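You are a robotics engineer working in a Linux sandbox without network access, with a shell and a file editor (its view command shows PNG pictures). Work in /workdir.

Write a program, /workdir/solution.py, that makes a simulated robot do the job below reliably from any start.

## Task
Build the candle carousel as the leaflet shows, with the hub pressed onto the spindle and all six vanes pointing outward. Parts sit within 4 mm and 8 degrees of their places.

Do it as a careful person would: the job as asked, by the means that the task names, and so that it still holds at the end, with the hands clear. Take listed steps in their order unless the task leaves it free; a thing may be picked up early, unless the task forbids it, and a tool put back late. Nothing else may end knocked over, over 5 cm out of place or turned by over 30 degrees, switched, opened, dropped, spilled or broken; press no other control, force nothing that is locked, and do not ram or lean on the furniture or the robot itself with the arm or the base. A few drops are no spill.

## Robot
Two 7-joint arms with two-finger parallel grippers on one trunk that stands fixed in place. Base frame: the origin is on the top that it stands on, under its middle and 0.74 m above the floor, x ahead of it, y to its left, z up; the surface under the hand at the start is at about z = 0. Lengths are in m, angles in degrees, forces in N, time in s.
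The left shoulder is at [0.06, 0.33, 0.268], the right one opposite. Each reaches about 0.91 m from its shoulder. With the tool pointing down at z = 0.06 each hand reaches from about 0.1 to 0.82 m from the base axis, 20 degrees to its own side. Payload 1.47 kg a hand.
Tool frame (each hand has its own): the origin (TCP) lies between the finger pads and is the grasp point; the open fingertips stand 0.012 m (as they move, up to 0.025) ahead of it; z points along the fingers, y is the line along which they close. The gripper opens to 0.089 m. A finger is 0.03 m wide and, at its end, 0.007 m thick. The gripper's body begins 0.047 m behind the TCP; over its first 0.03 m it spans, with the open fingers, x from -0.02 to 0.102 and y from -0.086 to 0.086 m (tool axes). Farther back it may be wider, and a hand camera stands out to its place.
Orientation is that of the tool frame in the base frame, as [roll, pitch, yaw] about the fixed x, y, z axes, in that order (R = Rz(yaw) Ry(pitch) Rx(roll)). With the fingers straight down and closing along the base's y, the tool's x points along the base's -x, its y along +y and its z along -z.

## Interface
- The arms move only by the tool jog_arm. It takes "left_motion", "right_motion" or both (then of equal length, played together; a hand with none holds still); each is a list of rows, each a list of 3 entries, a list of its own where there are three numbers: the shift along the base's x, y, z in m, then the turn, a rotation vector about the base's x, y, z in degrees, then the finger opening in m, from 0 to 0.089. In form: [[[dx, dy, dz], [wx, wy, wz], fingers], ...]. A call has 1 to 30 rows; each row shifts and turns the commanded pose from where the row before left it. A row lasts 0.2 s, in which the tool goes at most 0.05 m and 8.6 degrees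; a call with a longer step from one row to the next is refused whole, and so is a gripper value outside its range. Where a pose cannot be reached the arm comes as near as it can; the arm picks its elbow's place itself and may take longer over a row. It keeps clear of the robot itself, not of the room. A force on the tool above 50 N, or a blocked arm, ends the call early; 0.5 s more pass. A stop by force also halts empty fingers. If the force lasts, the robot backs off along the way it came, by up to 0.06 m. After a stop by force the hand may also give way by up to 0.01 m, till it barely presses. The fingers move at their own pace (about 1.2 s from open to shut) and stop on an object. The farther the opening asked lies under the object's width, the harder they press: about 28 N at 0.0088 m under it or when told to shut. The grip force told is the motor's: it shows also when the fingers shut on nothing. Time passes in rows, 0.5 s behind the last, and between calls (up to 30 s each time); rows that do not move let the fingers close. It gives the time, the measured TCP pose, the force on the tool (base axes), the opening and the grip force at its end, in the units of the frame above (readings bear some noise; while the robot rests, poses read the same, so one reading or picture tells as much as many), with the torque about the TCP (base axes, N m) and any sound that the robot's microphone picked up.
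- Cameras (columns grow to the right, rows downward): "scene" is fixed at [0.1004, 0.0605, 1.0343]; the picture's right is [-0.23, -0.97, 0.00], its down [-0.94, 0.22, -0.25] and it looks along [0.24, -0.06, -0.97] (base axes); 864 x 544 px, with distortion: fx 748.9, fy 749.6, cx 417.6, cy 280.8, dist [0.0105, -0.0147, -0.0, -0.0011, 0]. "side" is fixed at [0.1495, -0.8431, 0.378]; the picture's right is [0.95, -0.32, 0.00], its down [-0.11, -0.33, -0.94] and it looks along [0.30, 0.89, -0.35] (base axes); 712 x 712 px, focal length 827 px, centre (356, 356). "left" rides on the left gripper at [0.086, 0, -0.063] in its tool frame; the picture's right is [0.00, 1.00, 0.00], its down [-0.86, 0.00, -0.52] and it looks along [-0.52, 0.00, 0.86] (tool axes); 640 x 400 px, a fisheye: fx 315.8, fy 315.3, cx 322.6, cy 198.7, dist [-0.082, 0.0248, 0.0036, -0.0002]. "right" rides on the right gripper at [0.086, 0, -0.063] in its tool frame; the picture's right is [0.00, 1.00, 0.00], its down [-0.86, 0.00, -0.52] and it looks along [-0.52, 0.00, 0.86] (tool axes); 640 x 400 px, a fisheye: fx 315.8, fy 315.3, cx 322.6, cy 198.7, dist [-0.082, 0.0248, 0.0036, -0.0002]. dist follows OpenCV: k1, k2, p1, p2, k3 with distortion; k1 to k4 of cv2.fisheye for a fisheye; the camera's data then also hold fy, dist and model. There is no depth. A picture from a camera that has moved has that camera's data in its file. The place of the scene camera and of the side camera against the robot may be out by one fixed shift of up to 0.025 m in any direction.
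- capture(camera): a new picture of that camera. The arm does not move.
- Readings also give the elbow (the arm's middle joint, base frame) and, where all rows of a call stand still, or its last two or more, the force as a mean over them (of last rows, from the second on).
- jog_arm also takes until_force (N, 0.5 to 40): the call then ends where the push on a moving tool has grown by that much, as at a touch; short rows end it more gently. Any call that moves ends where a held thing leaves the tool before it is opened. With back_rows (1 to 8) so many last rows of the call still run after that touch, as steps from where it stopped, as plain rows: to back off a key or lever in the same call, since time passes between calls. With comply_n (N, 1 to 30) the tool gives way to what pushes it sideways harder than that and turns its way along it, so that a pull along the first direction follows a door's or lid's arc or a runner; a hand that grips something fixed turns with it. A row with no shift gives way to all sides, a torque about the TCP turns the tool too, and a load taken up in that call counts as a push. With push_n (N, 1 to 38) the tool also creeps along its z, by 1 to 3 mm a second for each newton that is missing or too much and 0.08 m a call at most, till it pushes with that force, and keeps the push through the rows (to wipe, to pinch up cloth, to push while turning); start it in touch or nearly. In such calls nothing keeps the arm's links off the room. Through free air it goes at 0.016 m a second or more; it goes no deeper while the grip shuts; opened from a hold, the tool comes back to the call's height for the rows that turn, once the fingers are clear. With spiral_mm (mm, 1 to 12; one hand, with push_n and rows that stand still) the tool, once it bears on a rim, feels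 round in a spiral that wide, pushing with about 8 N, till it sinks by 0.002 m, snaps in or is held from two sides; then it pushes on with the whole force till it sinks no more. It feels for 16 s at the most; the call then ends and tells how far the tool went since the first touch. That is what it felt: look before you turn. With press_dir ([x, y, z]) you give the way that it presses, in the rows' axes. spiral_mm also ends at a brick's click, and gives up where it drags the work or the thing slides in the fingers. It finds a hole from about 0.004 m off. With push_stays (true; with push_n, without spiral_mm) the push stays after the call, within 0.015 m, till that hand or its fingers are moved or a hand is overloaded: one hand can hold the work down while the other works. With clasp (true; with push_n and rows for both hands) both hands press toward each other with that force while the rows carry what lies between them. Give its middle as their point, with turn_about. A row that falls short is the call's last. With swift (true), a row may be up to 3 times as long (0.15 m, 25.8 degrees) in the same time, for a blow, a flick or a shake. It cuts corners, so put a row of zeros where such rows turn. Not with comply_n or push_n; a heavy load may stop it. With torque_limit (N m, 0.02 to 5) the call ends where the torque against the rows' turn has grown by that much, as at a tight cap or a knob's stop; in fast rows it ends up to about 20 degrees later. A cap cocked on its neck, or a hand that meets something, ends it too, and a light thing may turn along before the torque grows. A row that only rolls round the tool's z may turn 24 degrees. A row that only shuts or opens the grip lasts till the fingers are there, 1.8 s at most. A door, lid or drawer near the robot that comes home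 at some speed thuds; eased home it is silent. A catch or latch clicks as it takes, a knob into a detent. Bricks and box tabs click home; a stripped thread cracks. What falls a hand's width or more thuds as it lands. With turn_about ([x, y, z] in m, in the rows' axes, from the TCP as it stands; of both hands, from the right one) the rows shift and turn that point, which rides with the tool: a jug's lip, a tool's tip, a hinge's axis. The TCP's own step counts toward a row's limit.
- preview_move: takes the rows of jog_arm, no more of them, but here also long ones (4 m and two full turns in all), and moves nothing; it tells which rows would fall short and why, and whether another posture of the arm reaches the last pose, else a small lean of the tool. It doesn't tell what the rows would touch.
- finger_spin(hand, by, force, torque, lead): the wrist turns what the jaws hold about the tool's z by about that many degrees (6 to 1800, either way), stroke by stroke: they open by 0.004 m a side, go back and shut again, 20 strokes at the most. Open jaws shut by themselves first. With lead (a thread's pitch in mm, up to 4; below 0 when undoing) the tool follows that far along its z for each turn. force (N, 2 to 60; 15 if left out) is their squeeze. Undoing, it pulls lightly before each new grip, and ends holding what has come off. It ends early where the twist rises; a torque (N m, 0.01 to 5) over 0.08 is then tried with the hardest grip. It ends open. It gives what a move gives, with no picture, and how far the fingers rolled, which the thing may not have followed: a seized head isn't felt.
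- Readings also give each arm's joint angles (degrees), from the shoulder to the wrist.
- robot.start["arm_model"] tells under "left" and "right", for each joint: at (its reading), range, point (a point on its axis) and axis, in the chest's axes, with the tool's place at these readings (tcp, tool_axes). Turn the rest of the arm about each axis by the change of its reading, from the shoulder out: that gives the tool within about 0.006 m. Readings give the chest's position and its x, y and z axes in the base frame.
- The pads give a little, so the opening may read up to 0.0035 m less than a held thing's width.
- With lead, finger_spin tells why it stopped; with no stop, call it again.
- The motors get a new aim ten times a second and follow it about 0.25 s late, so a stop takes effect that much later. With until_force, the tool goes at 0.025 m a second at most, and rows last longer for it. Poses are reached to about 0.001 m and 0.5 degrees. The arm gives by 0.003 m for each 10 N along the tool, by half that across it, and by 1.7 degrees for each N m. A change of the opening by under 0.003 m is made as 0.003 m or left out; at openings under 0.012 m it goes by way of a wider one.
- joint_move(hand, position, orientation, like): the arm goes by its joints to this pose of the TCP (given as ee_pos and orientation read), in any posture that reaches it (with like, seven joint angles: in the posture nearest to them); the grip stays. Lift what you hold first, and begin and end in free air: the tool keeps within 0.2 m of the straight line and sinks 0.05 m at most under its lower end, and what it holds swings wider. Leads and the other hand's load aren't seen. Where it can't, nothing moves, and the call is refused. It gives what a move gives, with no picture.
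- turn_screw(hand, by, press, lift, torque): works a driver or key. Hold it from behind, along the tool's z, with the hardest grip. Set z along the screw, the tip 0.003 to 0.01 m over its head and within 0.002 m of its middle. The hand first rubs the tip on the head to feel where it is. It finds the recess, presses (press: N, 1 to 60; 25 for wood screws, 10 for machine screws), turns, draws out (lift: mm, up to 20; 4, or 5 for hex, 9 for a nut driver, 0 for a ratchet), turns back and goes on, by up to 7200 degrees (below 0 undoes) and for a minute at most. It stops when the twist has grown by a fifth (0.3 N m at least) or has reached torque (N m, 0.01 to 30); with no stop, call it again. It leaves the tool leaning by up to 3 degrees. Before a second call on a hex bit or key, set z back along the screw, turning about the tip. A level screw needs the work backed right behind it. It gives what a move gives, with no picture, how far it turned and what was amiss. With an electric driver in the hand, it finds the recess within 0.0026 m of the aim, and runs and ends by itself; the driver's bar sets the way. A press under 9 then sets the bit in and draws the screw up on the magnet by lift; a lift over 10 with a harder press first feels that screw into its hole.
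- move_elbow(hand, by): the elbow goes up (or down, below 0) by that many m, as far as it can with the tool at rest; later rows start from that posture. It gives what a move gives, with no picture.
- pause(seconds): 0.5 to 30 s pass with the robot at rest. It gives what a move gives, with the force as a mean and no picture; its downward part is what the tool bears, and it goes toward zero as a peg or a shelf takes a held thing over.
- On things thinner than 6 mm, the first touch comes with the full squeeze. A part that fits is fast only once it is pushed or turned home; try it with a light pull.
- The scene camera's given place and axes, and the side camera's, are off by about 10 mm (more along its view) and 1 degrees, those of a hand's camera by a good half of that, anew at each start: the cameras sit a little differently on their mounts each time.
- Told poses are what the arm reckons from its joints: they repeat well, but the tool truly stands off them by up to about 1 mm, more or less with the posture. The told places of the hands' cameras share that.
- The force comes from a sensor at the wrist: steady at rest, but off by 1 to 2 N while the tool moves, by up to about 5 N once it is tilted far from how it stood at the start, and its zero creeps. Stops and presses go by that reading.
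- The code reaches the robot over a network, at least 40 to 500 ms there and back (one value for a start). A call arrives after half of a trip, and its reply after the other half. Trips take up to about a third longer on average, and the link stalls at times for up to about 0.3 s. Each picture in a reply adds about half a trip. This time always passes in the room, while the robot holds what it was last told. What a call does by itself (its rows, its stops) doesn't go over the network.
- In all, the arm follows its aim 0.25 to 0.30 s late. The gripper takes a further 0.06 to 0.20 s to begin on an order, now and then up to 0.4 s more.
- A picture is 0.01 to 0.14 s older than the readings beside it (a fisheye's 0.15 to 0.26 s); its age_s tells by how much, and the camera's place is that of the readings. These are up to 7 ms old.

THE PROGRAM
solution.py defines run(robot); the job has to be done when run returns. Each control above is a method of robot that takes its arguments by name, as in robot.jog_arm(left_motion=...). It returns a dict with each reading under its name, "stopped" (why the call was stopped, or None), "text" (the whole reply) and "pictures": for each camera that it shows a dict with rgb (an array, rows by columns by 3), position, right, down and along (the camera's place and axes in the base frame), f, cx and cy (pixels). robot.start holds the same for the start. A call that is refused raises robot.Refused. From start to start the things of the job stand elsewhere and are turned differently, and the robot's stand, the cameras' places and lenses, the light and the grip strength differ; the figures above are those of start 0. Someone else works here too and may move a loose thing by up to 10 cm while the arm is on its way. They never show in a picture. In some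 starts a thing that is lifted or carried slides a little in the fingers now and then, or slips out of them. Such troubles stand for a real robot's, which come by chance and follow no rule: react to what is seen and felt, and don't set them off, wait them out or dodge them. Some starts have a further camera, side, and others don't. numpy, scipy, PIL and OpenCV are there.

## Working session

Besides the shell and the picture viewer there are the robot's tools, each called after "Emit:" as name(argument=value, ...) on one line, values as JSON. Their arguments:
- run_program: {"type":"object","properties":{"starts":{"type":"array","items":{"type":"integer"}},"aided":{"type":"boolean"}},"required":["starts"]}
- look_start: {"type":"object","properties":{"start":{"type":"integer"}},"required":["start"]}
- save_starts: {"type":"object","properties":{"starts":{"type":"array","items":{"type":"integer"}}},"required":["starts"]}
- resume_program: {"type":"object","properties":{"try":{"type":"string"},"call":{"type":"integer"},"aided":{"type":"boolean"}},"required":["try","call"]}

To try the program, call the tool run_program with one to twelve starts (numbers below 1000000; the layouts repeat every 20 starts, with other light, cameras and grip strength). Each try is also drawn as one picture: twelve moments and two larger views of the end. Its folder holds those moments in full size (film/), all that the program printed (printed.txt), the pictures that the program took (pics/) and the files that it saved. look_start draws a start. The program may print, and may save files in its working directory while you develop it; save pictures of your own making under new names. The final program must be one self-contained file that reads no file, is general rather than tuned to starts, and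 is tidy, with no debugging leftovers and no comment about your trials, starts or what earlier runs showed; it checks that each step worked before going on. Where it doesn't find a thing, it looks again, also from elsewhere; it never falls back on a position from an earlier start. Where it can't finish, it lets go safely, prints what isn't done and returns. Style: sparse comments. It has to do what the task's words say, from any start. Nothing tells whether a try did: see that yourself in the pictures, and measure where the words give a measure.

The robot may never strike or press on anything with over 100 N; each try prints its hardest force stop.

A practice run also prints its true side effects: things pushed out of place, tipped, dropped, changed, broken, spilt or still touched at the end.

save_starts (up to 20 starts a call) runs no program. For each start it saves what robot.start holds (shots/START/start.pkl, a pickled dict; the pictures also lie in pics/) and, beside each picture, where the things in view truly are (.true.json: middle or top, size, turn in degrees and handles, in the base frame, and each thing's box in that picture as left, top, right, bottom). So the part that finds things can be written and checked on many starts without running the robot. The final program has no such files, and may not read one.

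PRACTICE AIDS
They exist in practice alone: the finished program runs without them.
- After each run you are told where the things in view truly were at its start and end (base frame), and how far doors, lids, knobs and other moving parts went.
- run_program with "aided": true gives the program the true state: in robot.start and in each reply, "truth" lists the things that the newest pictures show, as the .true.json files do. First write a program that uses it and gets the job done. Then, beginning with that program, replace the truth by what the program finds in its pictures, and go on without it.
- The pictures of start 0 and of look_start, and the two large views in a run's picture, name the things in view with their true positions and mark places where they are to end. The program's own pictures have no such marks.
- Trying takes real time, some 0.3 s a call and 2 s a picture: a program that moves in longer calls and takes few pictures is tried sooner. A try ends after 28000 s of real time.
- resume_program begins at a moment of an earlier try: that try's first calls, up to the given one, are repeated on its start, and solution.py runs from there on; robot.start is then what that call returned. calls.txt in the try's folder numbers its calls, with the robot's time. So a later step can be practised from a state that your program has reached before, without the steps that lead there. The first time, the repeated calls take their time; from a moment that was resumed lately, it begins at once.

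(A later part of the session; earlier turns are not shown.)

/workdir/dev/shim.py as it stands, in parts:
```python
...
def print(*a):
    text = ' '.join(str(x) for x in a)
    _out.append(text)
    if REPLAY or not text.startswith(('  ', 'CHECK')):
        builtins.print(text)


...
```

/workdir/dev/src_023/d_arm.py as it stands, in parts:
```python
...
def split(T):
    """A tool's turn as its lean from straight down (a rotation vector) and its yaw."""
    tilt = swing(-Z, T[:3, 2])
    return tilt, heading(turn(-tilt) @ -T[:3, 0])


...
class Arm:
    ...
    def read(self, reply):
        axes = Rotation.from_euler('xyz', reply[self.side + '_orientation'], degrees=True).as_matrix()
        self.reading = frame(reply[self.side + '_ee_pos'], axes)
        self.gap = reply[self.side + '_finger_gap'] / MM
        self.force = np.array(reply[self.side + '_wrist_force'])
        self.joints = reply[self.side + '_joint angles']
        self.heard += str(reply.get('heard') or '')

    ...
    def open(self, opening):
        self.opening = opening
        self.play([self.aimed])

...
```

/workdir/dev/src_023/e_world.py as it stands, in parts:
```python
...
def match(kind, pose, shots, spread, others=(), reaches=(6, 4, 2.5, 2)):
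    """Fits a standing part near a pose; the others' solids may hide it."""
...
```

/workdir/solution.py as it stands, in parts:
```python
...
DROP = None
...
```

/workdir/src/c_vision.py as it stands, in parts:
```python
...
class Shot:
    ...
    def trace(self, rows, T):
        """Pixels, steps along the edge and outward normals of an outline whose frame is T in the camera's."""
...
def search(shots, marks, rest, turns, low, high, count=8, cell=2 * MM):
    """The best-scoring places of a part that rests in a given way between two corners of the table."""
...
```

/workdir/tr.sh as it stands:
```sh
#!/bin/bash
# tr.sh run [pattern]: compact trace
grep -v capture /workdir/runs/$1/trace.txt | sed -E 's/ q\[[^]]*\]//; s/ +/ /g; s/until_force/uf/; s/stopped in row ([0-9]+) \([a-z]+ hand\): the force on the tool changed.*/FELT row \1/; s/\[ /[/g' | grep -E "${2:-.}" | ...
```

Emit:
run_program(starts=[156,157,158,159,160,161,162,163], aided=true)

```text
start 156: the program ran to its end; ended at 721 s after 436 calls; force stops 0; side effects: none; picture: runs/023_start156/film.png
truly, at the start (base frame, m): carousel base middle [0.329, -0.017, 0.02], turned -87.0 degrees; pillar middle [0.44, 0.385, 0.094], turned -90.0 degrees; pillar middle [0.44, 0.335, 0.094], turned -90.0 degrees; beeswax taper middle [0.44, 0.28, 0.044], turned -90.0 degrees; beeswax taper middle [0.44, 0.238, 0.044], turned -90.0 degrees; beeswax taper middle [0.44, 0.196, 0.044], turned -90.0 degrees; beeswax taper middle [0.44, 0.154, 0.044], turned -90.0 degrees; tree spindle middle [0.295, 0.35, 0.114], turned -90.0 degrees; top bridge middle [0.285, 0.253, 0.006], turned 4.0 degrees; vane middle [0.273, -0.206, 0.026], turned -90.0 degrees; vane middle [0.335, -0.206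, 0.026], turned -90.0 degrees; vane middle [0.397, -0.206, 0.026], turned -90.0 degrees; vane middle [0.273, -0.348, 0.026], turned -90.0 degrees; vane middle [0.335, -0.348, 0.026], turned -90.0 degrees; vane middle [0.397, -0.348, 0.026], turned -90.0 degrees; vane hub middle [0.194, 0.154, 0.021], turned -81.0 degrees
truly, at the end (base frame, m): carousel base middle [0.329, -0.017, 0.02], turned -87.0 degrees; pillar middle [0.327, 0.045, 0.096], turned -148.0 degrees; pillar middle [0.332, -0.079, 0.096], turned -144.0 degrees; beeswax taper middle [0.274, -0.078, 0.062], turned 171.0 degrees; beeswax taper middle [0.268, 0.038, 0.062], turned -162.0 degrees; beeswax taper middle [0.39, -0.073, 0.062], turned -116.0 degrees; beeswax taper middle [0.385, 0.043, 0.062], turned -26.0 degrees; tree spindle middle [0.33, -0.017, 0.116], turned -148.0 degrees; top bridge middle [0.33, -0.017, 0.172], turned -88.0 degrees; vane middle [0.343, 0.047, 0.224], turned 79.0 degrees; vane middle [0.269, -0.036, 0.225], turned -161.0 degrees; vane middle [0.379, -0.059, 0.225], turned -41.0 degrees; vane middle [0.391, 0.005, 0.224], turned 19.0 degrees; vane middle [0.317, -0.08, 0.225], turned -101.0 degrees; vane middle [0.282, 0.027, 0.224], turned 139.0 degrees; vane hub middle [0.33, -0.016, 0.223], turned -101.0 degrees
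The carousel is built.
calls 436 pics 94 wall 929 cpu 58

start 157: the program ran to its end; ended at 774 s after 428 calls; force stops 0; side effects: none; picture: runs/023_start157/film.png
truly, at the start (base frame, m): carousel base middle [0.345, -0.003, 0.02], turned -91.0 degrees; pillar middle [0.44, 0.385, 0.094], turned -90.0 degrees; pillar middle [0.44, 0.335, 0.094], turned -90.0 degrees; beeswax taper middle [0.44, 0.28, 0.044], turned -90.0 degrees; beeswax taper middle [0.44, 0.238, 0.044], turned -90.0 degrees; beeswax taper middle [0.44, 0.196, 0.044], turned -90.0 degrees; beeswax taper middle [0.44, 0.154, 0.044], turned -90.0 degrees; tree spindle middle [0.295, 0.35, 0.114], turned -90.0 degrees; top bridge middle [0.211, 0.233, 0.006], turned 4.0 degrees; vane middle [0.273, -0.206, 0.026], turned -90.0 degrees; vane middle [0.335, -0.206, 0.026], turned -90.0 degrees; vane middle [0.397, -0.206, 0.026], turned -90.0 degrees; vane middle [0.273, -0.348, 0.026], turned -90.0 degrees; vane middle [0.335, -0.348, 0.026], turned -90.0 degrees; vane middle [0.397, -0.348, 0.026], turned -90.0 degrees; vane hub middle [0.334, 0.152, 0.021], turned -79.0 degrees
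truly, at the end (base frame, m): carousel base middle [0.345, -0.003, 0.02], turned -91.0 degrees; pillar middle [0.345, -0.065, 0.096], turned -154.0 degrees; pillar middle [0.346, 0.059, 0.096], turned -136.0 degrees; beeswax taper middle [0.287, -0.061, 0.062], turned 165.0 degrees; beeswax taper middle [0.288, 0.055, 0.062], turned -168.0 degrees; beeswax taper middle [0.403, -0.061, 0.062], turned -98.0 degrees; beeswax taper middle [0.404, 0.054, 0.062], turned -30.0 degrees; tree spindle middle [0.346, -0.003, 0.116], turned -150.0 degrees; top bridge middle [0.346, -0.003, 0.172], turned 89.0 degrees; vane middle [0.334, -0.066, 0.225], turned -101.0 degrees; vane middle [0.284, -0.023, 0.225], turned -161.0 degrees; vane middle [0.407, 0.019, 0.224], turned 19.0 degrees; vane middle [0.358, 0.061, 0.224], turned 79.0 degrees; vane middle [0.297, 0.041, 0.224], turned 139.0 degrees; vane middle [0.395, -0.045, 0.225], turned -41.0 degrees; vane hub middle [0.346, -0.002, 0.223], turned -101.0 degrees
The carousel is built.
calls 428 pics 94 wall 969 cpu 57

start 158: the program ran to its end; ended at 675 s after 442 calls; force stops 0; side effects: none; picture: runs/023_start158/film.png
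truly, at the start (base frame, m): carousel base middle [0.314, -0.018, 0.02], turned -78.0 degrees; pillar middle [0.44, 0.385, 0.094], turned -90.0 degrees; pillar middle [0.44, 0.335, 0.094], turned -90.0 degrees; beeswax taper middle [0.44, 0.28, 0.044], turned -90.0 degrees; beeswax taper middle [0.44, 0.238, 0.044], turned -90.0 degrees; beeswax taper middle [0.44, 0.196, 0.044], turned -90.0 degrees; beeswax taper middle [0.44, 0.154, 0.044], turned -90.0 degrees; tree spindle middle [0.295, 0.35, 0.114], turned -90.0 degrees; top bridge middle [0.247, 0.245, 0.006], turned 6.0 degrees; vane middle [0.273, -0.206, 0.026], turned -90.0 degrees; vane middle [0.335, -0.206, 0.026], turned -90.0 degrees; vane middle [0.397, -0.206, 0.026], turned -90.0 degrees; vane middle [0.273, -0.348, 0.026], turned -90.0 degrees; vane middle [0.335, -0.348, 0.026], turned -90.0 degrees; vane middle [0.397, -0.348, 0.026], turned -90.0 degrees; vane hub middle [0.252, 0.154, 0.021], turned -91.0 degrees
truly, at the end (base frame, m): carousel base middle [0.314, -0.018, 0.02], turned -78.0 degrees; pillar middle [0.327, -0.078, 0.096], turned -150.0 degrees; pillar middle [0.301, 0.043, 0.096], turned -138.0 degrees; beeswax taper middle [0.269, -0.087, 0.062], turned 178.0 degrees; beeswax taper middle [0.383, -0.062, 0.062], turned -168.0 degrees; beeswax taper middle [0.358, 0.051, 0.062], turned -18.0 degrees; beeswax taper middle [0.245, 0.026, 0.062], turned 162.0 degrees; tree spindle middle [0.314, -0.017, 0.116], turned -153.0 degrees; top bridge middle [0.314, -0.017, 0.172], turned -78.0 degrees; vane middle [0.324, 0.048, 0.224], turned 81.0 degrees; vane middle [0.254, -0.04, 0.225], turned -159.0 degrees; vane middle [0.365, -0.057, 0.225], turned -39.0 degrees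; vane middle [0.375, 0.007, 0.224], turned 21.0 degrees; vane middle [0.305, -0.081, 0.225], turned -99.0 degrees; vane middle [0.264, 0.024, 0.224], turned 141.0 degrees; vane hub middle [0.314, -0.017, 0.223], turned -99.0 degrees
The carousel is built.
calls 442 pics 93 wall 888 cpu 59

start 159: the program ran to its end; ended at 921 s after 618 calls; force stops 0; side effects: none; picture: runs/023_start159/film.png
truly, at the start (base frame, m): carousel base middle [0.372, -0.017, 0.02], turned -94.0 degrees; pillar middle [0.44, 0.385, 0.094], turned -90.0 degrees; pillar middle [0.44, 0.335, 0.094], turned -90.0 degrees; beeswax taper middle [0.44, 0.28, 0.044], turned -90.0 degrees; beeswax taper middle [0.44, 0.238, 0.044], turned -90.0 degrees; beeswax taper middle [0.44, 0.196, 0.044], turned -90.0 degrees; beeswax taper middle [0.44, 0.154, 0.044], turned -90.0 degrees; tree spindle middle [0.295, 0.35, 0.114], turned -90.0 degrees; top bridge middle [0.29, 0.209, 0.006], turned -21.0 degrees; vane middle [0.273, -0.206, 0.026], turned -90.0 degrees; vane middle [0.335, -0.206, 0.026], turned -90.0 degrees; vane middle [0.397, -0.206, 0.026], turned -90.0 degrees; vane middle [0.273, -0.348, 0.026], turned -90.0 degrees; vane middle [0.335, -0.348, 0.026], turned -90.0 degrees; vane middle [0.397, -0.348, 0.026], turned -90.0 degrees; vane hub middle [0.188, 0.109, 0.021], turned -114.0 degrees
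truly, at the end (base frame, m): carousel base middle [0.372, -0.017, 0.02], turned -94.0 degrees; pillar middle [0.377, 0.045, 0.096], turned -139.0 degrees; pillar middle [0.368, -0.079, 0.096], turned -139.0 degrees; beeswax taper middle [0.31, -0.071, 0.062], turned 163.0 degrees; beeswax taper middle [0.319, 0.045, 0.062], turned 176.0 degrees; beeswax taper middle [0.426, -0.079, 0.062], turned -34.0 degrees; beeswax taper middle [0.435, 0.037, 0.062], turned -34.0 degrees; tree spindle middle [0.372, -0.017, 0.116], turned -138.0 degrees; top bridge middle [0.372, -0.017, 0.172], turned -94.0 degrees; vane middle [0.355, -0.08, 0.224], turned -105.0 degrees; vane middle [0.435, -0.001, 0.225], turned 15.0 degrees; vane middle [0.31, -0.034, 0.226], turned -165.0 degrees; vane middle [0.39, 0.045, 0.225], turned 75.0 degrees; vane middle [0.418, -0.064, 0.224], turned -45.0 degrees; vane middle [0.327, 0.028, 0.225], turned 135.0 degrees; vane hub middle [0.372, -0.018, 0.223], turned -165.0 degrees
Setback: stopped in row 11 (left hand): the held thing left the tool; the commanded pose is now the measured one
Setback: a taper is missing
Setback: no hand could bring the taper to its place as it lay
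The carousel is built.
calls 618 pics 144 wall 1159 cpu 92

start 160: the program ran to its end; ended at 788 s after 521 calls; force stops 0; side effects: none; picture: runs/023_start160/film.png
truly, at the start (base frame, m): carousel base middle [0.386, -0.025, 0.02], turned -96.0 degrees; pillar middle [0.44, 0.385, 0.094], turned -90.0 degrees; pillar middle [0.44, 0.335, 0.094], turned -90.0 degrees; beeswax taper middle [0.44, 0.28, 0.044], turned -90.0 degrees; beeswax taper middle [0.44, 0.238, 0.044], turned -90.0 degrees; beeswax taper middle [0.44, 0.196, 0.044], turned -90.0 degrees; beeswax taper middle [0.44, 0.154, 0.044], turned -90.0 degrees; tree spindle middle [0.295, 0.35, 0.114], turned -90.0 degrees; top bridge middle [0.236, 0.236, 0.006], turned -31.0 degrees; vane middle [0.273, -0.206, 0.026], turned -90.0 degrees; vane middle [0.335, -0.206, 0.026], turned -90.0 degrees; vane middle [0.397, -0.206, 0.026], turned -90.0 degrees; vane middle [0.273, -0.348, 0.026], turned -90.0 degrees; vane middle [0.335, -0.348, 0.026], turned -90.0 degrees; vane middle [0.397, -0.348, 0.026], turned -90.0 degrees; vane hub middle [0.177, 0.053, 0.021], turned -120.0 degrees
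truly, at the end (base frame, m): carousel base middle [0.386, -0.025, 0.02], turned -96.0 degrees; pillar middle [0.393, 0.037, 0.096], turned -142.0 degrees; pillar middle [0.379, -0.086, 0.096], turned 72.0 degrees; beeswax taper middle [0.45, 0.027, 0.062], turned -21.0 degrees; beeswax taper middle [0.437, -0.089, 0.062], turned -126.0 degrees; beeswax taper middle [0.335, 0.039, 0.062], turned 143.0 degrees; beeswax taper middle [0.322, -0.076, 0.062], turned 144.0 degrees; tree spindle middle [0.386, -0.025, 0.116], turned -141.0 degrees; top bridge middle [0.386, -0.025, 0.172], turned -96.0 degrees; vane middle [0.368, -0.086, 0.225], turned -107.0 degrees; vane middle [0.45, -0.01, 0.224], turned 13.0 degrees; vane middle [0.324, -0.038, 0.225], turned -167.0 degrees; vane middle [0.406, 0.038, 0.224], turned 73.0 degrees; vane middle [0.431, -0.072, 0.226], turned -47.0 degrees; vane middle [0.343, 0.023, 0.225], turned 133.0 degrees; vane hub middle [0.387, -0.024, 0.223], turned -167.0 degrees
Setback: stopped in row 14 (left hand): the held thing left the tool; the commanded pose is now the measured one
The carousel is built.
calls 521 pics 113 wall 1022 cpu 73

start 161: the program ran to its end; ended at 704 s after 433 calls; force stops 0; side effects: none; picture: runs/023_start161/film.png
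truly, at the start (base frame, m): carousel base middle [0.326, -0.022, 0.02], turned -88.0 degrees; pillar middle [0.44, 0.385, 0.094], turned -90.0 degrees; pillar middle [0.44, 0.335, 0.094], turned -90.0 degrees; beeswax taper middle [0.44, 0.28, 0.044], turned -90.0 degrees; beeswax taper middle [0.44, 0.238, 0.044], turned -90.0 degrees; beeswax taper middle [0.44, 0.196, 0.044], turned -90.0 degrees; beeswax taper middle [0.44, 0.154, 0.044], turned -90.0 degrees; tree spindle middle [0.295, 0.35, 0.114], turned -90.0 degrees; top bridge middle [0.282, 0.244, 0.006], turned -13.0 degrees; vane middle [0.273, -0.206, 0.026], turned -90.0 degrees; vane middle [0.335, -0.206, 0.026], turned -90.0 degrees; vane middle [0.397, -0.206, 0.026], turned -90.0 degrees; vane middle [0.273, -0.348, 0.026], turned -90.0 degrees; vane middle [0.335, -0.348, 0.026], turned -90.0 degrees; vane middle [0.397, -0.348, 0.026], turned -90.0 degrees; vane hub middle [0.249, 0.136, 0.021], turned -106.0 degrees
truly, at the end (base frame, m): carousel base middle [0.326, -0.022, 0.02], turned -88.0 degrees; pillar middle [0.324, 0.04, 0.096], turned -151.0 degrees; pillar middle [0.329, -0.084, 0.096], turned -148.0 degrees; beeswax taper middle [0.27, -0.082, 0.062], turned -163.0 degrees; beeswax taper middle [0.266, 0.034, 0.062], turned -163.0 degrees; beeswax taper middle [0.383, 0.038, 0.062], turned -12.0 degrees; beeswax taper middle [0.387, -0.078, 0.062], turned -43.0 degrees; tree spindle middle [0.327, -0.022, 0.116], turned -148.0 degrees; top bridge middle [0.327, -0.022, 0.172], turned -88.0 degrees; vane middle [0.341, 0.042, 0.225], turned 78.0 degrees; vane middle [0.266, -0.042, 0.225], turned -162.0 degrees; vane middle [0.376, -0.065, 0.224], turned -42.0 degrees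; vane middle [0.389, -0.001, 0.224], turned 18.0 degrees; vane middle [0.314, -0.085, 0.225], turned -102.0 degrees; vane middle [0.279, 0.022, 0.225], turned 138.0 degrees; vane hub middle [0.327, -0.022, 0.223], turned -102.0 degrees
The carousel is built.
calls 433 pics 93 wall 925 cpu 58

start 162: the program ran to its end; ended at 800 s after 482 calls; force stops 0; side effects: none; picture: runs/023_start162/film.png
truly, at the start (base frame, m): carousel base middle [0.377, -0.01, 0.02], turned -96.0 degrees; pillar middle [0.44, 0.385, 0.094], turned -90.0 degrees; pillar middle [0.44, 0.335, 0.094], turned -90.0 degrees; beeswax taper middle [0.44, 0.28, 0.044], turned -90.0 degrees; beeswax taper middle [0.44, 0.238, 0.044], turned -90.0 degrees; beeswax taper middle [0.44, 0.196, 0.044], turned -90.0 degrees; beeswax taper middle [0.44, 0.154, 0.044], turned -90.0 degrees; tree spindle middle [0.295, 0.35, 0.114], turned -90.0 degrees; top bridge middle [0.273, 0.232, 0.006], turned 9.0 degrees; vane middle [0.273, -0.206, 0.026], turned -90.0 degrees; vane middle [0.335, -0.206, 0.026], turned -90.0 degrees; vane middle [0.397, -0.206, 0.026], turned -90.0 degrees; vane middle [0.273, -0.348, 0.026], turned -90.0 degrees; vane middle [0.335, -0.348, 0.026], turned -90.0 degrees; vane middle [0.397, -0.348, 0.026], turned -90.0 degrees; vane hub middle [0.204, 0.145, 0.021], turned -101.0 degrees
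truly, at the end (base frame, m): carousel base middle [0.377, -0.01, 0.02], turned -96.0 degrees; pillar middle [0.384, 0.052, 0.096], turned -141.0 degrees; pillar middle [0.37, -0.071, 0.096], turned -139.0 degrees; beeswax taper middle [0.441, 0.042, 0.062], turned -18.0 degrees; beeswax taper middle [0.313, -0.061, 0.062], turned -171.0 degrees; beeswax taper middle [0.326, 0.054, 0.062], turned 174.0 degrees; beeswax taper middle [0.429, -0.073, 0.062], turned -36.0 degrees; tree spindle middle [0.378, -0.01, 0.116], turned -140.0 degrees; top bridge middle [0.378, -0.01, 0.172], turned -96.0 degrees; vane middle [0.362, -0.073, 0.225], turned -105.0 degrees; vane middle [0.441, 0.007, 0.224], turned 15.0 degrees; vane middle [0.316, -0.027, 0.225], turned -165.0 degrees; vane middle [0.395, 0.053, 0.225], turned 75.0 degrees; vane middle [0.425, -0.055, 0.224], turned -45.0 degrees; vane middle [0.332, 0.036, 0.225], turned 135.0 degrees; vane hub middle [0.378, -0.01, 0.223], turned -105.0 degrees
Setback: the hub is not where it was
The carousel is built.
calls 482 pics 111 wall 986 cpu 60

start 163: the program ran to its end; ended at 1014 s after 615 calls; force stops 0; side effects: none; picture: runs/023_start163/film.png
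truly, at the start (base frame, m): carousel base middle [0.319, -0.007, 0.02], turned -87.0 degrees; pillar middle [0.44, 0.385, 0.094], turned -90.0 degrees; pillar middle [0.44, 0.335, 0.094], turned -90.0 degrees; beeswax taper middle [0.44, 0.28, 0.044], turned -90.0 degrees; beeswax taper middle [0.44, 0.238, 0.044], turned -90.0 degrees; beeswax taper middle [0.44, 0.196, 0.044], turned -90.0 degrees; beeswax taper middle [0.44, 0.154, 0.044], turned -90.0 degrees; tree spindle middle [0.295, 0.35, 0.114], turned -90.0 degrees; top bridge middle [0.189, 0.216, 0.006], turned 26.0 degrees; vane middle [0.273, -0.206, 0.026], turned -90.0 degrees; vane middle [0.335, -0.206, 0.026], turned -90.0 degrees; vane middle [0.397, -0.206, 0.026], turned -90.0 degrees; vane middle [0.273, -0.348, 0.026], turned -90.0 degrees; vane middle [0.335, -0.348, 0.026], turned -90.0 degrees; vane middle [0.397, -0.348, 0.026], turned -90.0 degrees; vane hub middle [0.156, 0.032, 0.021], turned -74.0 degrees
truly, at the end (base frame, m): carousel base middle [0.319, -0.007, 0.02], turned -87.0 degrees; pillar middle [0.316, 0.055, 0.096], turned -149.0 degrees; pillar middle [0.322, -0.07, 0.096], turned -134.0 degrees; beeswax taper middle [0.264, -0.069, 0.062], turned 168.0 degrees; beeswax taper middle [0.38, -0.062, 0.062], turned -116.0 degrees; beeswax taper middle [0.258, 0.047, 0.062], turned 154.0 degrees; beeswax taper middle [0.374, 0.054, 0.062], turned -27.0 degrees; tree spindle middle [0.319, -0.008, 0.116], turned -144.0 degrees; top bridge middle [0.319, -0.007, 0.172], turned -87.0 degrees; vane middle [0.329, 0.056, 0.225], turned 82.0 degrees; vane middle [0.259, -0.032, 0.225], turned -158.0 degrees; vane middle [0.37, -0.048, 0.224], turned -38.0 degrees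; vane middle [0.38, 0.016, 0.225], turned 22.0 degrees; vane middle [0.311, -0.072, 0.224], turned -98.0 degrees; vane middle [0.268, 0.032, 0.225], turned 142.0 degrees; vane hub middle [0.319, -0.008, 0.223], turned -98.0 degrees
Setback: stopped in row 10 (left hand): the held thing left the tool; the commanded pose is now the measured one
Setback: no hand could bring the pillar to its place as it lay
Setback: the pillar does not seem to sit right
The carousel is built.
calls 615 pics 138 wall 1231 cpu 97
```

```bash
cd /workdir; for s in 159 160 163; do echo == $s; W=190 ./tr.sh 023_start$s | grep -E -B2 'left the tool' | head -4;  W=190 ./tr.sh 023_start$s 'Setback|lay out|trace|tracked|leant' | cut -c1-190; done
```

```text
== 159
 #154 t249 jog l 1r p[440.9 280.8 68.8] o[-179.9 10.1 -74.8] F[-0.9 -0.4 0. ] gap 13.2/9 e0.56 
 #155 t250 jog l 4r p[440.7 281.1 99.6] o[-179.8 10. -74.8] F[-0.1 0. -0.2] gap 13.2/9 e0.56 
 #157 t253 jog l 30r p[361.4 107.6 249.2] o[-179.9 10.1 -74.9] F[-0.4 0.6 0. ] gap 8.8/0 e0.56 heard: thud stopped in row 11 (left hand): the held thing left the tool; the commanded pose is 
Setback: stopped in row 11 (left hand): the held thing left the tool; the commanded pose is now the measured one
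Setback: stopped in row 11 (left hand): the held thing left the tool; the commanded pose is now the measured one
Setback: a taper is missing
 trace taper: score 0.97 n 215 x [0.07 -0.08 -0.02 0.03 0.02 0.02] [383.99 184.47 8.36] yaw 29.6 lean [77.24 45.6 ] TRUE[-0.3 -1.1 1.1] yaw -150.0 tilt 90
 tracked taper: score 0.72 n 117 x [-0.03 -0.08 0.04 0.05 0.02 0. ] [383.98 185.01 7.85] yaw 29.4 lean [77.17 45.59] TRUE[-0.4 -0.5 0.6] yaw -150.0 tilt 90
 lay out taper left cost 0.00 [356.45 231.61 26.5 ] yaw -59.4 lean [-0.32 -0.19] [328.25 174.29 27.5 ] yaw -120.0 lean [0. -0.] [301.25 127.52 8.5 ] yaw 60.0 lean [-77.94 45. ]
Setback: no hand could bring the taper to its place as it lay
 trace taper: score 0.94 n 209 x [-0.02 0.03 0.05 -0.05 0.02 -0.05] [300.61 126.69 5.02] yaw 2.5 lean [-76.82 44.82] TRUE[-2.2 -0.8 -1.2] yaw 150.0 tilt 90
 tracked taper: score 0.94 n 159 x [0.03 0.01 0.01 -0.02 0.01 -0. ] [301.8 126.87 6.93] yaw -33.2 lean [77.79 -45.09] TRUE[-1.1 -0.5 -0.1] yaw 150.0 tilt 90
== 160
 #82 t137 jog l 1r p[441.1 334.9 161.4] o[-180. 0.1 -75.1] F[0.6 -0.3 0. ] gap 18.0/27 e0.56 
 #83 t139 jog l 4r p[440.7 335. 191.6] o[-180. 0.1 -75.1] F[0.5 -0.4 -0.3] gap 18.0/28 e0.56 
 #85 t143 jog l 28r p[359.8 123.6 356.2] o[180. 0. -80.4] F[0.4 -0.2 -0.3] gap 0.0/21 e0.56 heard: thud stopped in row 14 (left hand): the held thing left the tool; the commanded pose is now
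Setback: stopped in row 14 (left hand): the held thing left the tool; the commanded pose is now the measured one
Setback: stopped in row 14 (left hand): the held thing left the tool; the commanded pose is now the measured one
 trace pillar: score 0.79 n 294 x [-0. 0.16 -0.42 -0.1 0.13 0.04] [336.75 89.94 9.91] yaw -102.1 lean [-67.99 58.71] TRUE[0.9 1. 0.7] yaw -41.0 tilt 90
 tracked pillar: score 0.82 n 226 x [-0.02 0.01 -0.13 0.01 0.09 0.01] [336.32 89.59 8.08] yaw -8.9 lean [67.85 -58.71] TRUE[0.4 0.7 -0.5] yaw -41.0 tilt 90
== 163
 #78 t140 jog l 1r p[440.1 334.7 161.4] o[-179.8 -0.3 -75. ] F[-0.4 0.2 0.2] gap 17.9/28 e0.57 
 #79 t141 jog l 4r p[440.2 334.6 192. ] o[-179.7 -0.2 -75. ] F[-0.3 0. -0.4] gap 17.9/28 e0.56 
 #81 t144 jog l 15r p[370.4 95.9 266.9] o[180. 0.3 -108. ] F[0. 0.2 0. ] gap 0.0/20 e0.56 heard: thud stopped in row 10 (left hand): the held thing left the tool; the commanded pose is now t
Setback: stopped in row 10 (left hand): the held thing left the tool; the commanded pose is now the measured one
Setback: stopped in row 10 (left hand): the held thing left the tool; the commanded pose is now the measured one
 trace pillar: score 0.77 n 250 x [-0.08 -0.06 0.06 0.18 -0.03 0.03] [363.52 188.87 2.67] yaw -58.5 lean [75.05 -14.22] TRUE[1.5 -1.6 -2.5] yaw 143.0 tilt 76
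 tracked pillar: score 0.86 n 210 x [-0. 0.01 0.03 0.02 0.01 -0. ] [363.27 189.53 4.94] yaw -58.8 lean [74.99 -14.26] TRUE[1.2 -1. -0.1] yaw 143.0 tilt 76
 lay out pillar left cost 0.66 [356.65 154.7 35.94] yaw 79.2 lean [6.22 -1.18] [160. -206.23 32.24] yaw -90.0 lean [-20. 0.] [160. -248. 10.5] yaw 90.0 lean [-90. 0.]
Setback: no hand could bring the pillar to its place as it lay
 trace pillar: score 0.90 n 334 x [-0.01 0.01 -0.15 0.07 -0. -0.01] [157.22 -250.43 4.56] yaw 171.2 lean [-89.26 0.45] TRUE[-2.3 -1.9 -3.3] yaw 0.0 tilt 90
 tracked pillar: score 0.86 n 231 x [0.01 -0.06 -0. 0.01 -0.01 0.01] [160.36 -249.92 8.84] yaw 178.9 lean [-89.88 -0.42] TRUE[-0.1 -1.4 0. ] yaw 0.0 tilt 90
Setback: the pillar does not seem to sit right
```

View /workdir/runs/023_start163/film.png

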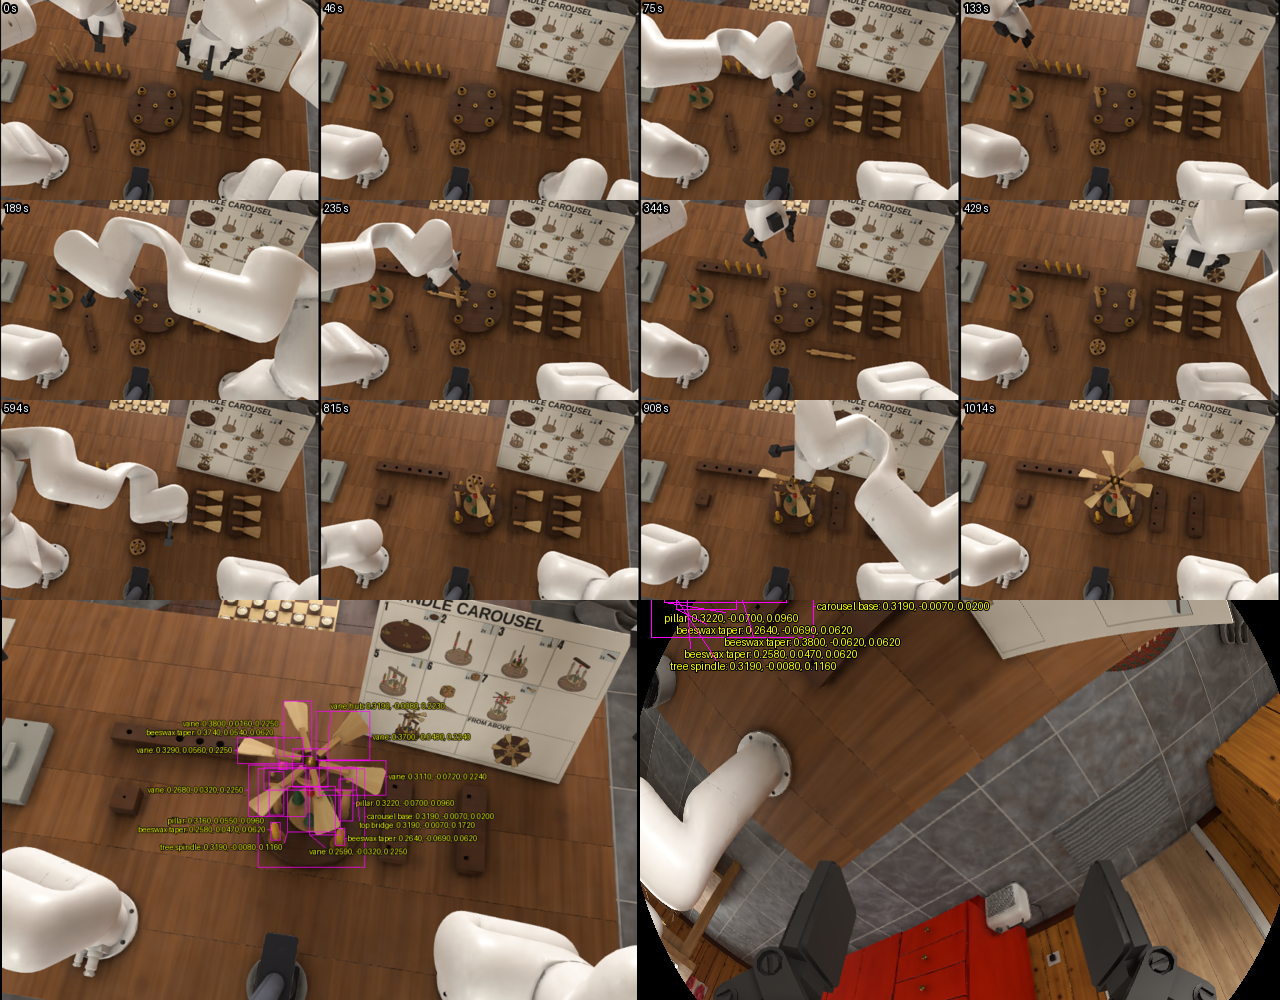

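```bash
cd /workdir; W=200 ./tr.sh 023_start159 'Setback|seated taper|^ taper|plan taper|found' | awk '/left the tool/{c=1} c' | head -48 | sed -E 's/x \[[^]]*\]//; s/yaw [-0-9.]+ lean//' | cut -c1-170
```

```text
Setback: stopped in row 11 (left hand): the held thing left the tool; the commanded pose is now the measured one
 taper: score 0.80 n 106  [439.55 239.64 3.7 ]  [0.04 -0.06] TRUE[-0.5 1.6 -0.3] yaw -90.0 tilt 0
 taper: score 0.84 n 111  [439.38 197.69 3.85]  [-0.01 0.11] TRUE[-0.5 1.7 -0.1] yaw -90.0 tilt 0
 taper: score 0.86 n 151  [440.21 155.35 3.75]  [-0.09 0.08] TRUE[0.3 1.4 -0.2] yaw -90.0 tilt 0
 seated taper: score 0.16 n 22  [317.54 44.43 24.08]  [3.7 0.24] [-0.31 0.12 2.92 3.8 0.16 0.01] TRUE[-122.3 -112.2 20. ] yaw -90.0 tilt 0
 seated taper: score 0.35 n 46  [309.35 -70.98 19.46]  [-2.08 -2.43] [-0.04 0.37 -1.93 -1.98 -2.51 0.05] TRUE[-132.3 -223.5 15.4] yaw -90.0 tilt 0
 plan taper left cost 0.62 [440.3 155.46 70.75]  [8.57 5.08] [433.6 35.97 88.02] yaw -4.2 lean [0.63 10.05]
 taper: score 0.95 n 42  [439.18 153.66 3.83]  [-0.22 0.04] TRUE[-0.8 -0.2 -0.2] yaw -90.0 tilt 0
 taper: score 0.93 n 82  [439.75 153.62 4.04]  [-0.22 0.03] TRUE[-0.2 -0.2 0. ] yaw -90.0 tilt 0
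 seated taper: score 0.86 n 36  [433.97 37.52 20.04]  [0.07 -1.27] [-0.12 0.46 -1.99 0.19 -1.33 -0.01] TRUE[-1.9 0.5 -2. ] yaw -34.0 tilt 0
 plan taper left cost 0.71 [439.51 197.71 70.85]  [8.65 5.11] [426.21 -78.5 89.27] yaw -4.0 lean [0.57 10.04]
 taper: score 0.95 n 42  [439.57 195.65 4.11]  [0.04 0.25] TRUE[-0.3 -0.4 0.1] yaw -90.0 tilt 0
 taper: score 0.94 n 83  [439.64 195.75 3.86]  [-0.06 0.29] TRUE[-0.2 -0.2 -0.1] yaw -90.0 tilt 0
 seated taper: score 0.88 n 37  [425.34 -79.44 22.11]  [0.04 0.84] [0.08 -0.25 -0.03 0.07 0.82 -0. ] TRUE[-0.1 -0.5 0.1] yaw -34.0 tilt 0
 plan taper left cost 0.37 [439.48 239.59 70.7 ]  [10.04 -0.06] [317.93 44.82 89.13] yaw 175.9 lean [-0.74 -9.95]
 taper: score 0.98 n 43  [439.51 238.11 3.78]  [0.12 -0.03] TRUE[-0.5 0. -0.2] yaw -90.0 tilt 0
 taper: score 0.97 n 85  [439.56 237.97 3.97]  [0.1 0.09] TRUE[-0.4 -0.1 -0. ] yaw -90.0 tilt 0
 seated taper: score 0.86 n 36  [317.8 46.05 20.94]  [0.08 -0.6 ] [0.02 0.27 -0.36 0.02 -0.53 -0. ] TRUE[-1.6 1. -1.1] yaw 176.0 tilt 0
 seated taper: score 0.76 n 106  [317.26 43.64 20.31]  [-0.68 -0.37] [-0.05 -0.55 -1.43 -0.64 -0.4 0. ] TRUE[-2. -0.9 -1.7] yaw 176.0 tilt 0
 seated taper: score 0.32 n 43  [308.84 -70.87 19.41]  [-2.18 -2.84] [-0.21 0.61 -2.4 -2.15 -2.87 0.05] TRUE[-12.1 -114.3 -2.7] yaw 176.0 tilt 0
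 seated taper: score 0.61 n 69  [424.99 -79.87 21.31]  [0.24 0.52] [0.26 -0.13 -0.44 0.27 0.49 -0. ] TRUE[-0.7 -1. -0.7] yaw -34.0 tilt 0
 seated taper: score 0.62 n 93  [433.54 35.58 19.69]  [0.31 0.38] [0.56 -0.35 -1.98 0.35 0.35 0. ] TRUE[-1.2 -1.6 -2.3] yaw -34.0 tilt 0
Setback: a taper is missing
 seated taper: score 0.73 n 101  [317.71 44.31 19.43]  [-0.28 -0.35] [-0.03 -0.01 -2.24 -0.25 -0.41 0. ] TRUE[-1.5 -0.5 -2.6] yaw 176.0 tilt 0
 seated taper: score 0.31 n 41  [309.13 -71.21 20.59]  [-2.77 -2.39] [-0.2 0.13 -1.17 -2.74 -2.45 0.06] TRUE[-11.5 -114.3 -1.5] yaw 176.0 tilt 0
 seated taper: score 0.68 n 78  [425.25 -79.84 20.55]  [0.68 0.26] [0.25 -0.1 -1.09 0.72 0.2 0. ] TRUE[-0.6 -1.3 -1.4] yaw -34.0 tilt 0
 seated taper: score 0.70 n 100  [433.13 36.27 21.31]  [0.5 0.89] [-0.27 0.35 -0.25 0.54 0.83 -0. ] TRUE[-1.2 -1.1 -0.7] yaw -34.0 tilt 0
 plan taper left cost 4.38 [352.03 239.08 29.82]  [-39.06 -23.08] [287.43 -75.51 84.44] yaw -169.1 lean [8.43 -44.14]
 taper: score 1.00 n 58  [383.68 184.46 8.07]  [-77.55 -45.67] TRUE[-0.6 -1.1 1.1] yaw -150.0 tilt 90
 taper: score 0.95 n 105  [383.75 184.59 7.81]  [77.46 45.32] TRUE[-0.4 -0.9 0.6] yaw -150.0 tilt 90
Setback: no hand could bring the taper to its place as it lay
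 seated taper: score 0.77 n 107  [317.06 43.97 20.27]  [-0.68 -0.22] [-0.72 -0.94 -1.66 -0.64 -0.28 0. ] TRUE[-2.1 -0.6 -1.7] yaw 176.0 tilt 0
 seated taper: score 0.27 n 35  [309.11 -70.66 19.12]  [-3.43 -0.76] [-0.19 0.09 -2.92 -3.38 -0.83 0.04] TRUE[-10.4 -113.3 -3. ] yaw 176.0 tilt 0
 seated taper: score 0.63 n 72  [425.07 -79.44 21.53]  [0.43 0.63] [0.11 -0.21 -0.39 0.48 0.56 -0. ] TRUE[-0.5 -0.7 -0.5] yaw -34.0 tilt 0
 seated taper: score 0.66 n 97  [433.55 36.34 18.56]  [0.72 0.26] [0.12 -0.09 -3.25 0.77 0.19 0. ] TRUE[-1.3 -1.2 -3.4] yaw -34.0 tilt 0
 plan taper left cost 0.47 [333.24 181.1 29.2 ]  [-39.01 22.61] [287.4 -74.9 84.73] yaw -169.2 lean [8.4 -44.13]
 taper: score 1.00 n 57  [300.48 127.02 7.44]  [-77.01 45.2 ] TRUE[-2.3 -0.5 0.9] yaw 150.0 tilt 90
 taper: score 0.89 n 102  [300.8 126.59 8.32]  [-77.68 45.28] TRUE[-2.1 -0.9 1.4] yaw 150.0 tilt 90
 seated taper: score 0.79 n 33  [310.29 -69.99 20.23]  [-0.4 2.81] [0.04 0.91 -1.63 -0.34 2.79 -0.01] TRUE[2.2 1.3 -1.8] yaw 163.0 tilt 0
 seated taper: score 0.76 n 106  [317.38 43.97 20.27]  [-0.31 -0.23] [-0.11 -0.05 -1.17 -0.26 -0.28 0. ] TRUE[-1.8 -0.8 -1.7] yaw 176.0 tilt 0
 seated taper: score 0.77 n 100  [309.29 -72.02 23.98]  [-1.47 -0.95] [0.12 -0.37 2.45 -1.42 -1. -0.01] TRUE[-1.4 0. 2. ] yaw 163.0 tilt 0
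 seated taper: score 0.66 n 71  [425.21 -79.74 21.18]  [0.92 0.37] [0.37 0.23 -0.28 0.97 0.33 0. ] TRUE[-0.5 -1.4 -0.8] yaw -34.0 tilt 0
 seated taper: score 0.67 n 94  [433.7 35.65 19.02]  [0.24 0.42] [0.54 -0.04 -2.34 0.28 0.37 -0. ] TRUE[-1. -1.5 -3. ] yaw -34.0 tilt 0
 seated taper: score 0.64 n 73  [317.53 43.36 23.03]  [-1.98 -0.85] [-0.17 -1.32 0.98 -1.97 -0.9 0.02] TRUE[-2.1 -0.3 1. ] yaw 176.0 tilt 0
 seated taper: score 0.74 n 96  [308.71 -71.05 23.8 ]  [-1.06 -0.44] [-0.69 -0.06 1.74 -1.06 -0.48 -0. ] TRUE[-1.6 0.7 1.8] yaw 163.0 tilt 0
 seated taper: score 0.62 n 62  [425.32 -79.45 22.52]  [0.62 0.45] [0.24 -0.16 0.54 0.62 0.4 0. ] TRUE[-0.4 -0.9 0.5] yaw -34.0 tilt 0
 seated taper: score 0.78 n 98  [434.02 36.13 23.08]  [0.43 0.42] [0.65 -0.25 1.11 0.43 0.38 0. ] TRUE[-0.7 -1.2 1.1] yaw -34.0 tilt 0
```

```bash
cd /workdir; cat > dev/t29.py <<'EOF'
import re,glob,sys,collections,numpy as np
D=collections.defaultdict(list)
for p in sys.argv[1:]:
  for f in sorted(glob.glob(f'/workdir/runs/{p}*/trace.txt')):
    caps=0; last=0; prev=False
    for l in open(f):
        if 'capture' in l: caps+=1
        if 'seated ' in l:
            if caps: last=caps; caps=0
            m=re.search(r'seated (\w+): score ([\d.]+) n (\d+).*TRUE\[([^\]]*)\]',l)
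            if not m: continue
            e=np.linalg.norm([float(v) for v in m[4].split()])
            D[m[1], e<9].append((float(m[2]),int(m[3]),f.split('/')[-2][-3:]))
        elif 'plan ' in l or 'held ' in l: caps=0
for k in sorted(D):
    v=sorted(D[k])
    print(k,len(v), v[:9] if k[1] else v[::-1][:7])
EOF
python3 dev/t29.py 019 021 022 023
```

```text
('bridge', np.True_) 99 [(0.47, 60, '145'), (0.5, 54, '140'), (0.5, 71, '144'), (0.5, 94, '140'), (0.53, 69, '142'), (0.53, 70, '144'), (0.53, 99, '145'), (0.55, 102, '160'), (0.56, 106, '161')]
('hub', np.True_) 88 [(0.19, 64, '144'), (0.2, 69, '144'), (0.22, 75, '142'), (0.23, 77, '162'), (0.25, 87, '163'), (0.26, 90, '140'), (0.26, 90, '142'), (0.27, 82, '144'), (0.27, 93, '160')]
('pillar', np.False_) 9 [(0.15, 51, '160'), (0.11, 39, '147'), (0.1, 33, '147'), (0.09, 31, '154'), (0.09, 30, '153'), (0.08, 29, '163'), (0.08, 29, '154')]
('pillar', np.True_) 473 [(0.36, 21, '163'), (0.5, 105, '144'), (0.51, 108, '140'), (0.53, 103, '140'), (0.54, 110, '144'), (0.56, 111, '159'), (0.56, 115, '144'), (0.57, 40, '160'), (0.57, 126, '144')]
('spindle', np.False_) 45 [(0.09, 41, '150'), (0.09, 39, '151'), (0.08, 36, '151'), (0.08, 36, '149'), (0.08, 36, '149'), (0.08, 35, '149'), (0.08, 34, '149')]
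('spindle', np.True_) 138 [(0.48, 98, '140'), (0.52, 110, '144'), (0.53, 115, '144'), (0.53, 118, '144'), (0.57, 114, '159'), (0.58, 119, '161'), (0.58, 129, '139'), (0.58, 147, '141'), (0.58, 150, '143')]
('taper', np.False_) 12 [(0.35, 46, '159'), (0.32, 43, '159'), (0.31, 41, '159'), (0.27, 35, '159'), (0.2, 26, '141'), (0.19, 27, '147'), (0.19, 26, '146')]
('taper', np.True_) 381 [(0.53, 62, '144'), (0.54, 59, '144'), (0.55, 61, '144'), (0.56, 76, '144'), (0.57, 68, '140'), (0.58, 59, '147'), (0.58, 78, '142'), (0.6, 79, '141'), (0.6, 83, '142')]
('vane', np.False_) 21 [(0.23, 64, '146'), (0.23, 62, '147'), (0.22, 65, '146'), (0.22, 62, '146'), (0.22, 61, '141'), (0.21, 60, '141'), (0.21, 59, '141')]
('vane', np.True_) 296 [(0.4, 116, '144'), (0.52, 150, '144'), (0.55, 159, '144'), (0.56, 160, '144'), (0.57, 166, '161'), (0.57, 168, '161'), (0.58, 166, '144'), (0.59, 171, '140'), (0.59, 178, '139')]
```

```bash
cd /workdir; for f in runs/0*/trace.txt; do python3 - "$f" <<'EOF'
import sys,re
f=sys.argv[1]; k=0; last=''; t0=None
L=open(f).read().split('\n')
for i,l in enumerate(L):
    m=re.match(r'\s+plan (\w+)',l)
    if m: k+=1; last=m[1]
    if 'DEV DROP' in l: break
    if l.startswith('  #') and ('left the tool' in l):
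        print(f.split('/')[1],k,last,re.sub(r' q\[.*?\]','',l)[:150]); break
EOF
done; ls runs | cut -d_ -f1 | uniq -c | tr '\n' ' '
```

```text
011_start0 0    #262 t601 jog l 5r  p[387.2 -25.3 251.5] o[-179.8   -0.4 -155.8] F[-0.2 -0.3  1.6] gap 24.4/0 e0.56 stopped in row 2 (left hand): the held thing lef
013_start108 3 spindle   #81 t162 jog l 26r  p[294.6 349.6 395. ] o[-179.8   -0.2  -60.2] F[ 0.1  0.2 -0.2] gap 0.0/20 e0.51 heard: thud stopped in row 7 (left hand): the he
016_start127 5 taper   #162 t262 jog l 28r  p[364.4 118.7 220.6] o[ 179.9   10.4 -105. ] F[ 0.  -0.1 -0.2] gap 8.7/0 e0.56 heard: thud stopped in row 9 (left hand): the he
017_start133 10 vane   #295 t432 jog r 18r  p[ 324.2 -127.5  294.6] o[-179.3  -17.4   61.8] F[-0.1 -0.9  0.5] gap 0.0/22 e0.51 heard: thud stopped in row 11 (right hand): 
018_start1 1 pillar   #57 t111 jog l 4r  p[439.9 385.5 192. ] o[180.   -0.2 -60.2] F[-0.1  0.4  0.3] gap 8.1/22 e0.56 stopped in row 4 (left hand): the held thing left th
023_start159 5 taper   #157 t253 jog l 30r  p[361.4 107.6 249.2] o[-179.9   10.1  -74.9] F[-0.4  0.6  0. ] gap 8.8/0 e0.56 heard: thud stopped in row 11 (left hand): the h
023_start160 2 pillar   #85 t143 jog l 28r  p[359.8 123.6 356.2] o[180.    0.  -80.4] F[ 0.4 -0.2 -0.3] gap 0.0/21 e0.56 heard: thud stopped in row 14 (left hand): the held
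023_start163 2 pillar   #81 t144 jog l 15r  p[370.4  95.9 266.9] o[ 180.     0.3 -108. ] F[0.  0.2 0. ] gap 0.0/20 e0.56 heard: thud stopped in row 10 (left hand): the held
      1 002       1 003       1 004       1 005       6 006       1 007       1 008       1 009       1 010       1 011       1 012       2 013       1 014      10 015      10 016       8 017      10 018       8 019       1 020       6 021       6 022       8 023 
```

```bash
cd /workdir; for r in 021_start148 021_start149 021_start150 021_start141 021_start146 021_start147 022_start153 022_start155; do echo == $r; W=400 ./tr.sh $r | awk '/DEV DROP spindle/{c=1} c' | grep -E '(held|slid|inserted) spindle|plan spindle' | awk '/plan spindle/{p=$0; next} {if(p) print p; p=""; print}' | sed -E 's/(plan spindle [a-z]+ cost [0-9.]+).*(lean \[[^]]*\])$/\1 \2/' | head -9 | cut -c1-150; done
```

```text
== 021_start148
== 021_start149
== 021_start150
== 021_start141
 plan spindle left cost 0.10 lean [-0.09 -0.03]
 held spindle: score 0.84 n 63 x [0.19 -0.07 0.27 -0.17 -0.14 0.01] TRUE[0.2 0.2 -0.4] yaw -161.0 tilt 1
 held spindle: score 0.83 n 62 x [0.18 -0.02 0.36 -0.16 -0.19 0. ] TRUE[0.4 0.7 -0.6] yaw -161.0 tilt 1
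 inserted spindle 0 0 [1.03 -1.32 -1.38 0.04 -0.02 -0.06] [-0.5 1.2 7.4] TRUE[0.7 0.7 -1.4] yaw -161.0 tilt 1
== 021_start146
 plan spindle left cost 0.16 lean [-0.06 0.04]
 held spindle: score 0.86 n 65 x [0.28 0.02 1.13 -0.01 -0.33 -0. ] TRUE[0.3 0.3 -0.4] yaw -145.0 tilt 0
 held spindle: score 0.85 n 62 x [0.58 0.14 1.24 0.03 -0.44 -0. ] TRUE[0.2 -0.4 -0.2] yaw -146.0 tilt 1
 inserted spindle 0 0 [0.36 -0.56 -0.13 -0.12 0.23 -0.11] [-0.5 -0.1 0.4] TRUE[0.3 -0.6 -0.1] yaw -145.0 tilt 0
== 021_start147
== 022_start153
 plan spindle left cost 0.52 lean [1.61 -44.99]
 held spindle: score 0.35 n 25 x [-0.04 0.03 -0.73 -0.48 -0.23 -0.01] TRUE[-4.9 -0.5 0.1] yaw -7.0 tilt 2
 held spindle: score 0.46 n 33 x [-0.45 -0.09 0.49 0.01 -0.27 -0.14] TRUE[0. 0.2 5.4] yaw 11.0 tilt 100
 held spindle: score 0.56 n 40 x [0.47 0.04 1.42 -0.03 -0.51 -0.11] TRUE[0.9 0.6 4.5] yaw 11.0 tilt 99
 inserted spindle 0 0 [-0.16 -0.02 1.87 0.07 -0.11 -0.14] [0.3 0.7 0. ] TRUE[1.5 -0.9 0.8] yaw 2.0 tilt 103
== 022_start155
 plan spindle left cost 2.73 lean [-4.2 -44.75]
 held spindle: score 0.52 n 38 x [-0.37 0.02 0.76 0.04 -1.14 0.32] TRUE[-1.1 1.5 -1.1] yaw 54.0 tilt 101
 inserted spindle 0 0 [0.17 0.46 -2.46 -0.21 -0.02 -0.25] [-0.6 -0.2 0.2] TRUE[-0.9 0.6 -1.7] yaw 56.0 tilt 103
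 plan spindle left cost 3.33 lean [-4.2 -44.78]
 slid spindle: score 0.58 n 45 x [-5.34 0.05 4.18 -0.42 -4.49 -0.05] TRUE[1.1 0.1 -2.8] yaw -146.0 tilt 9
```

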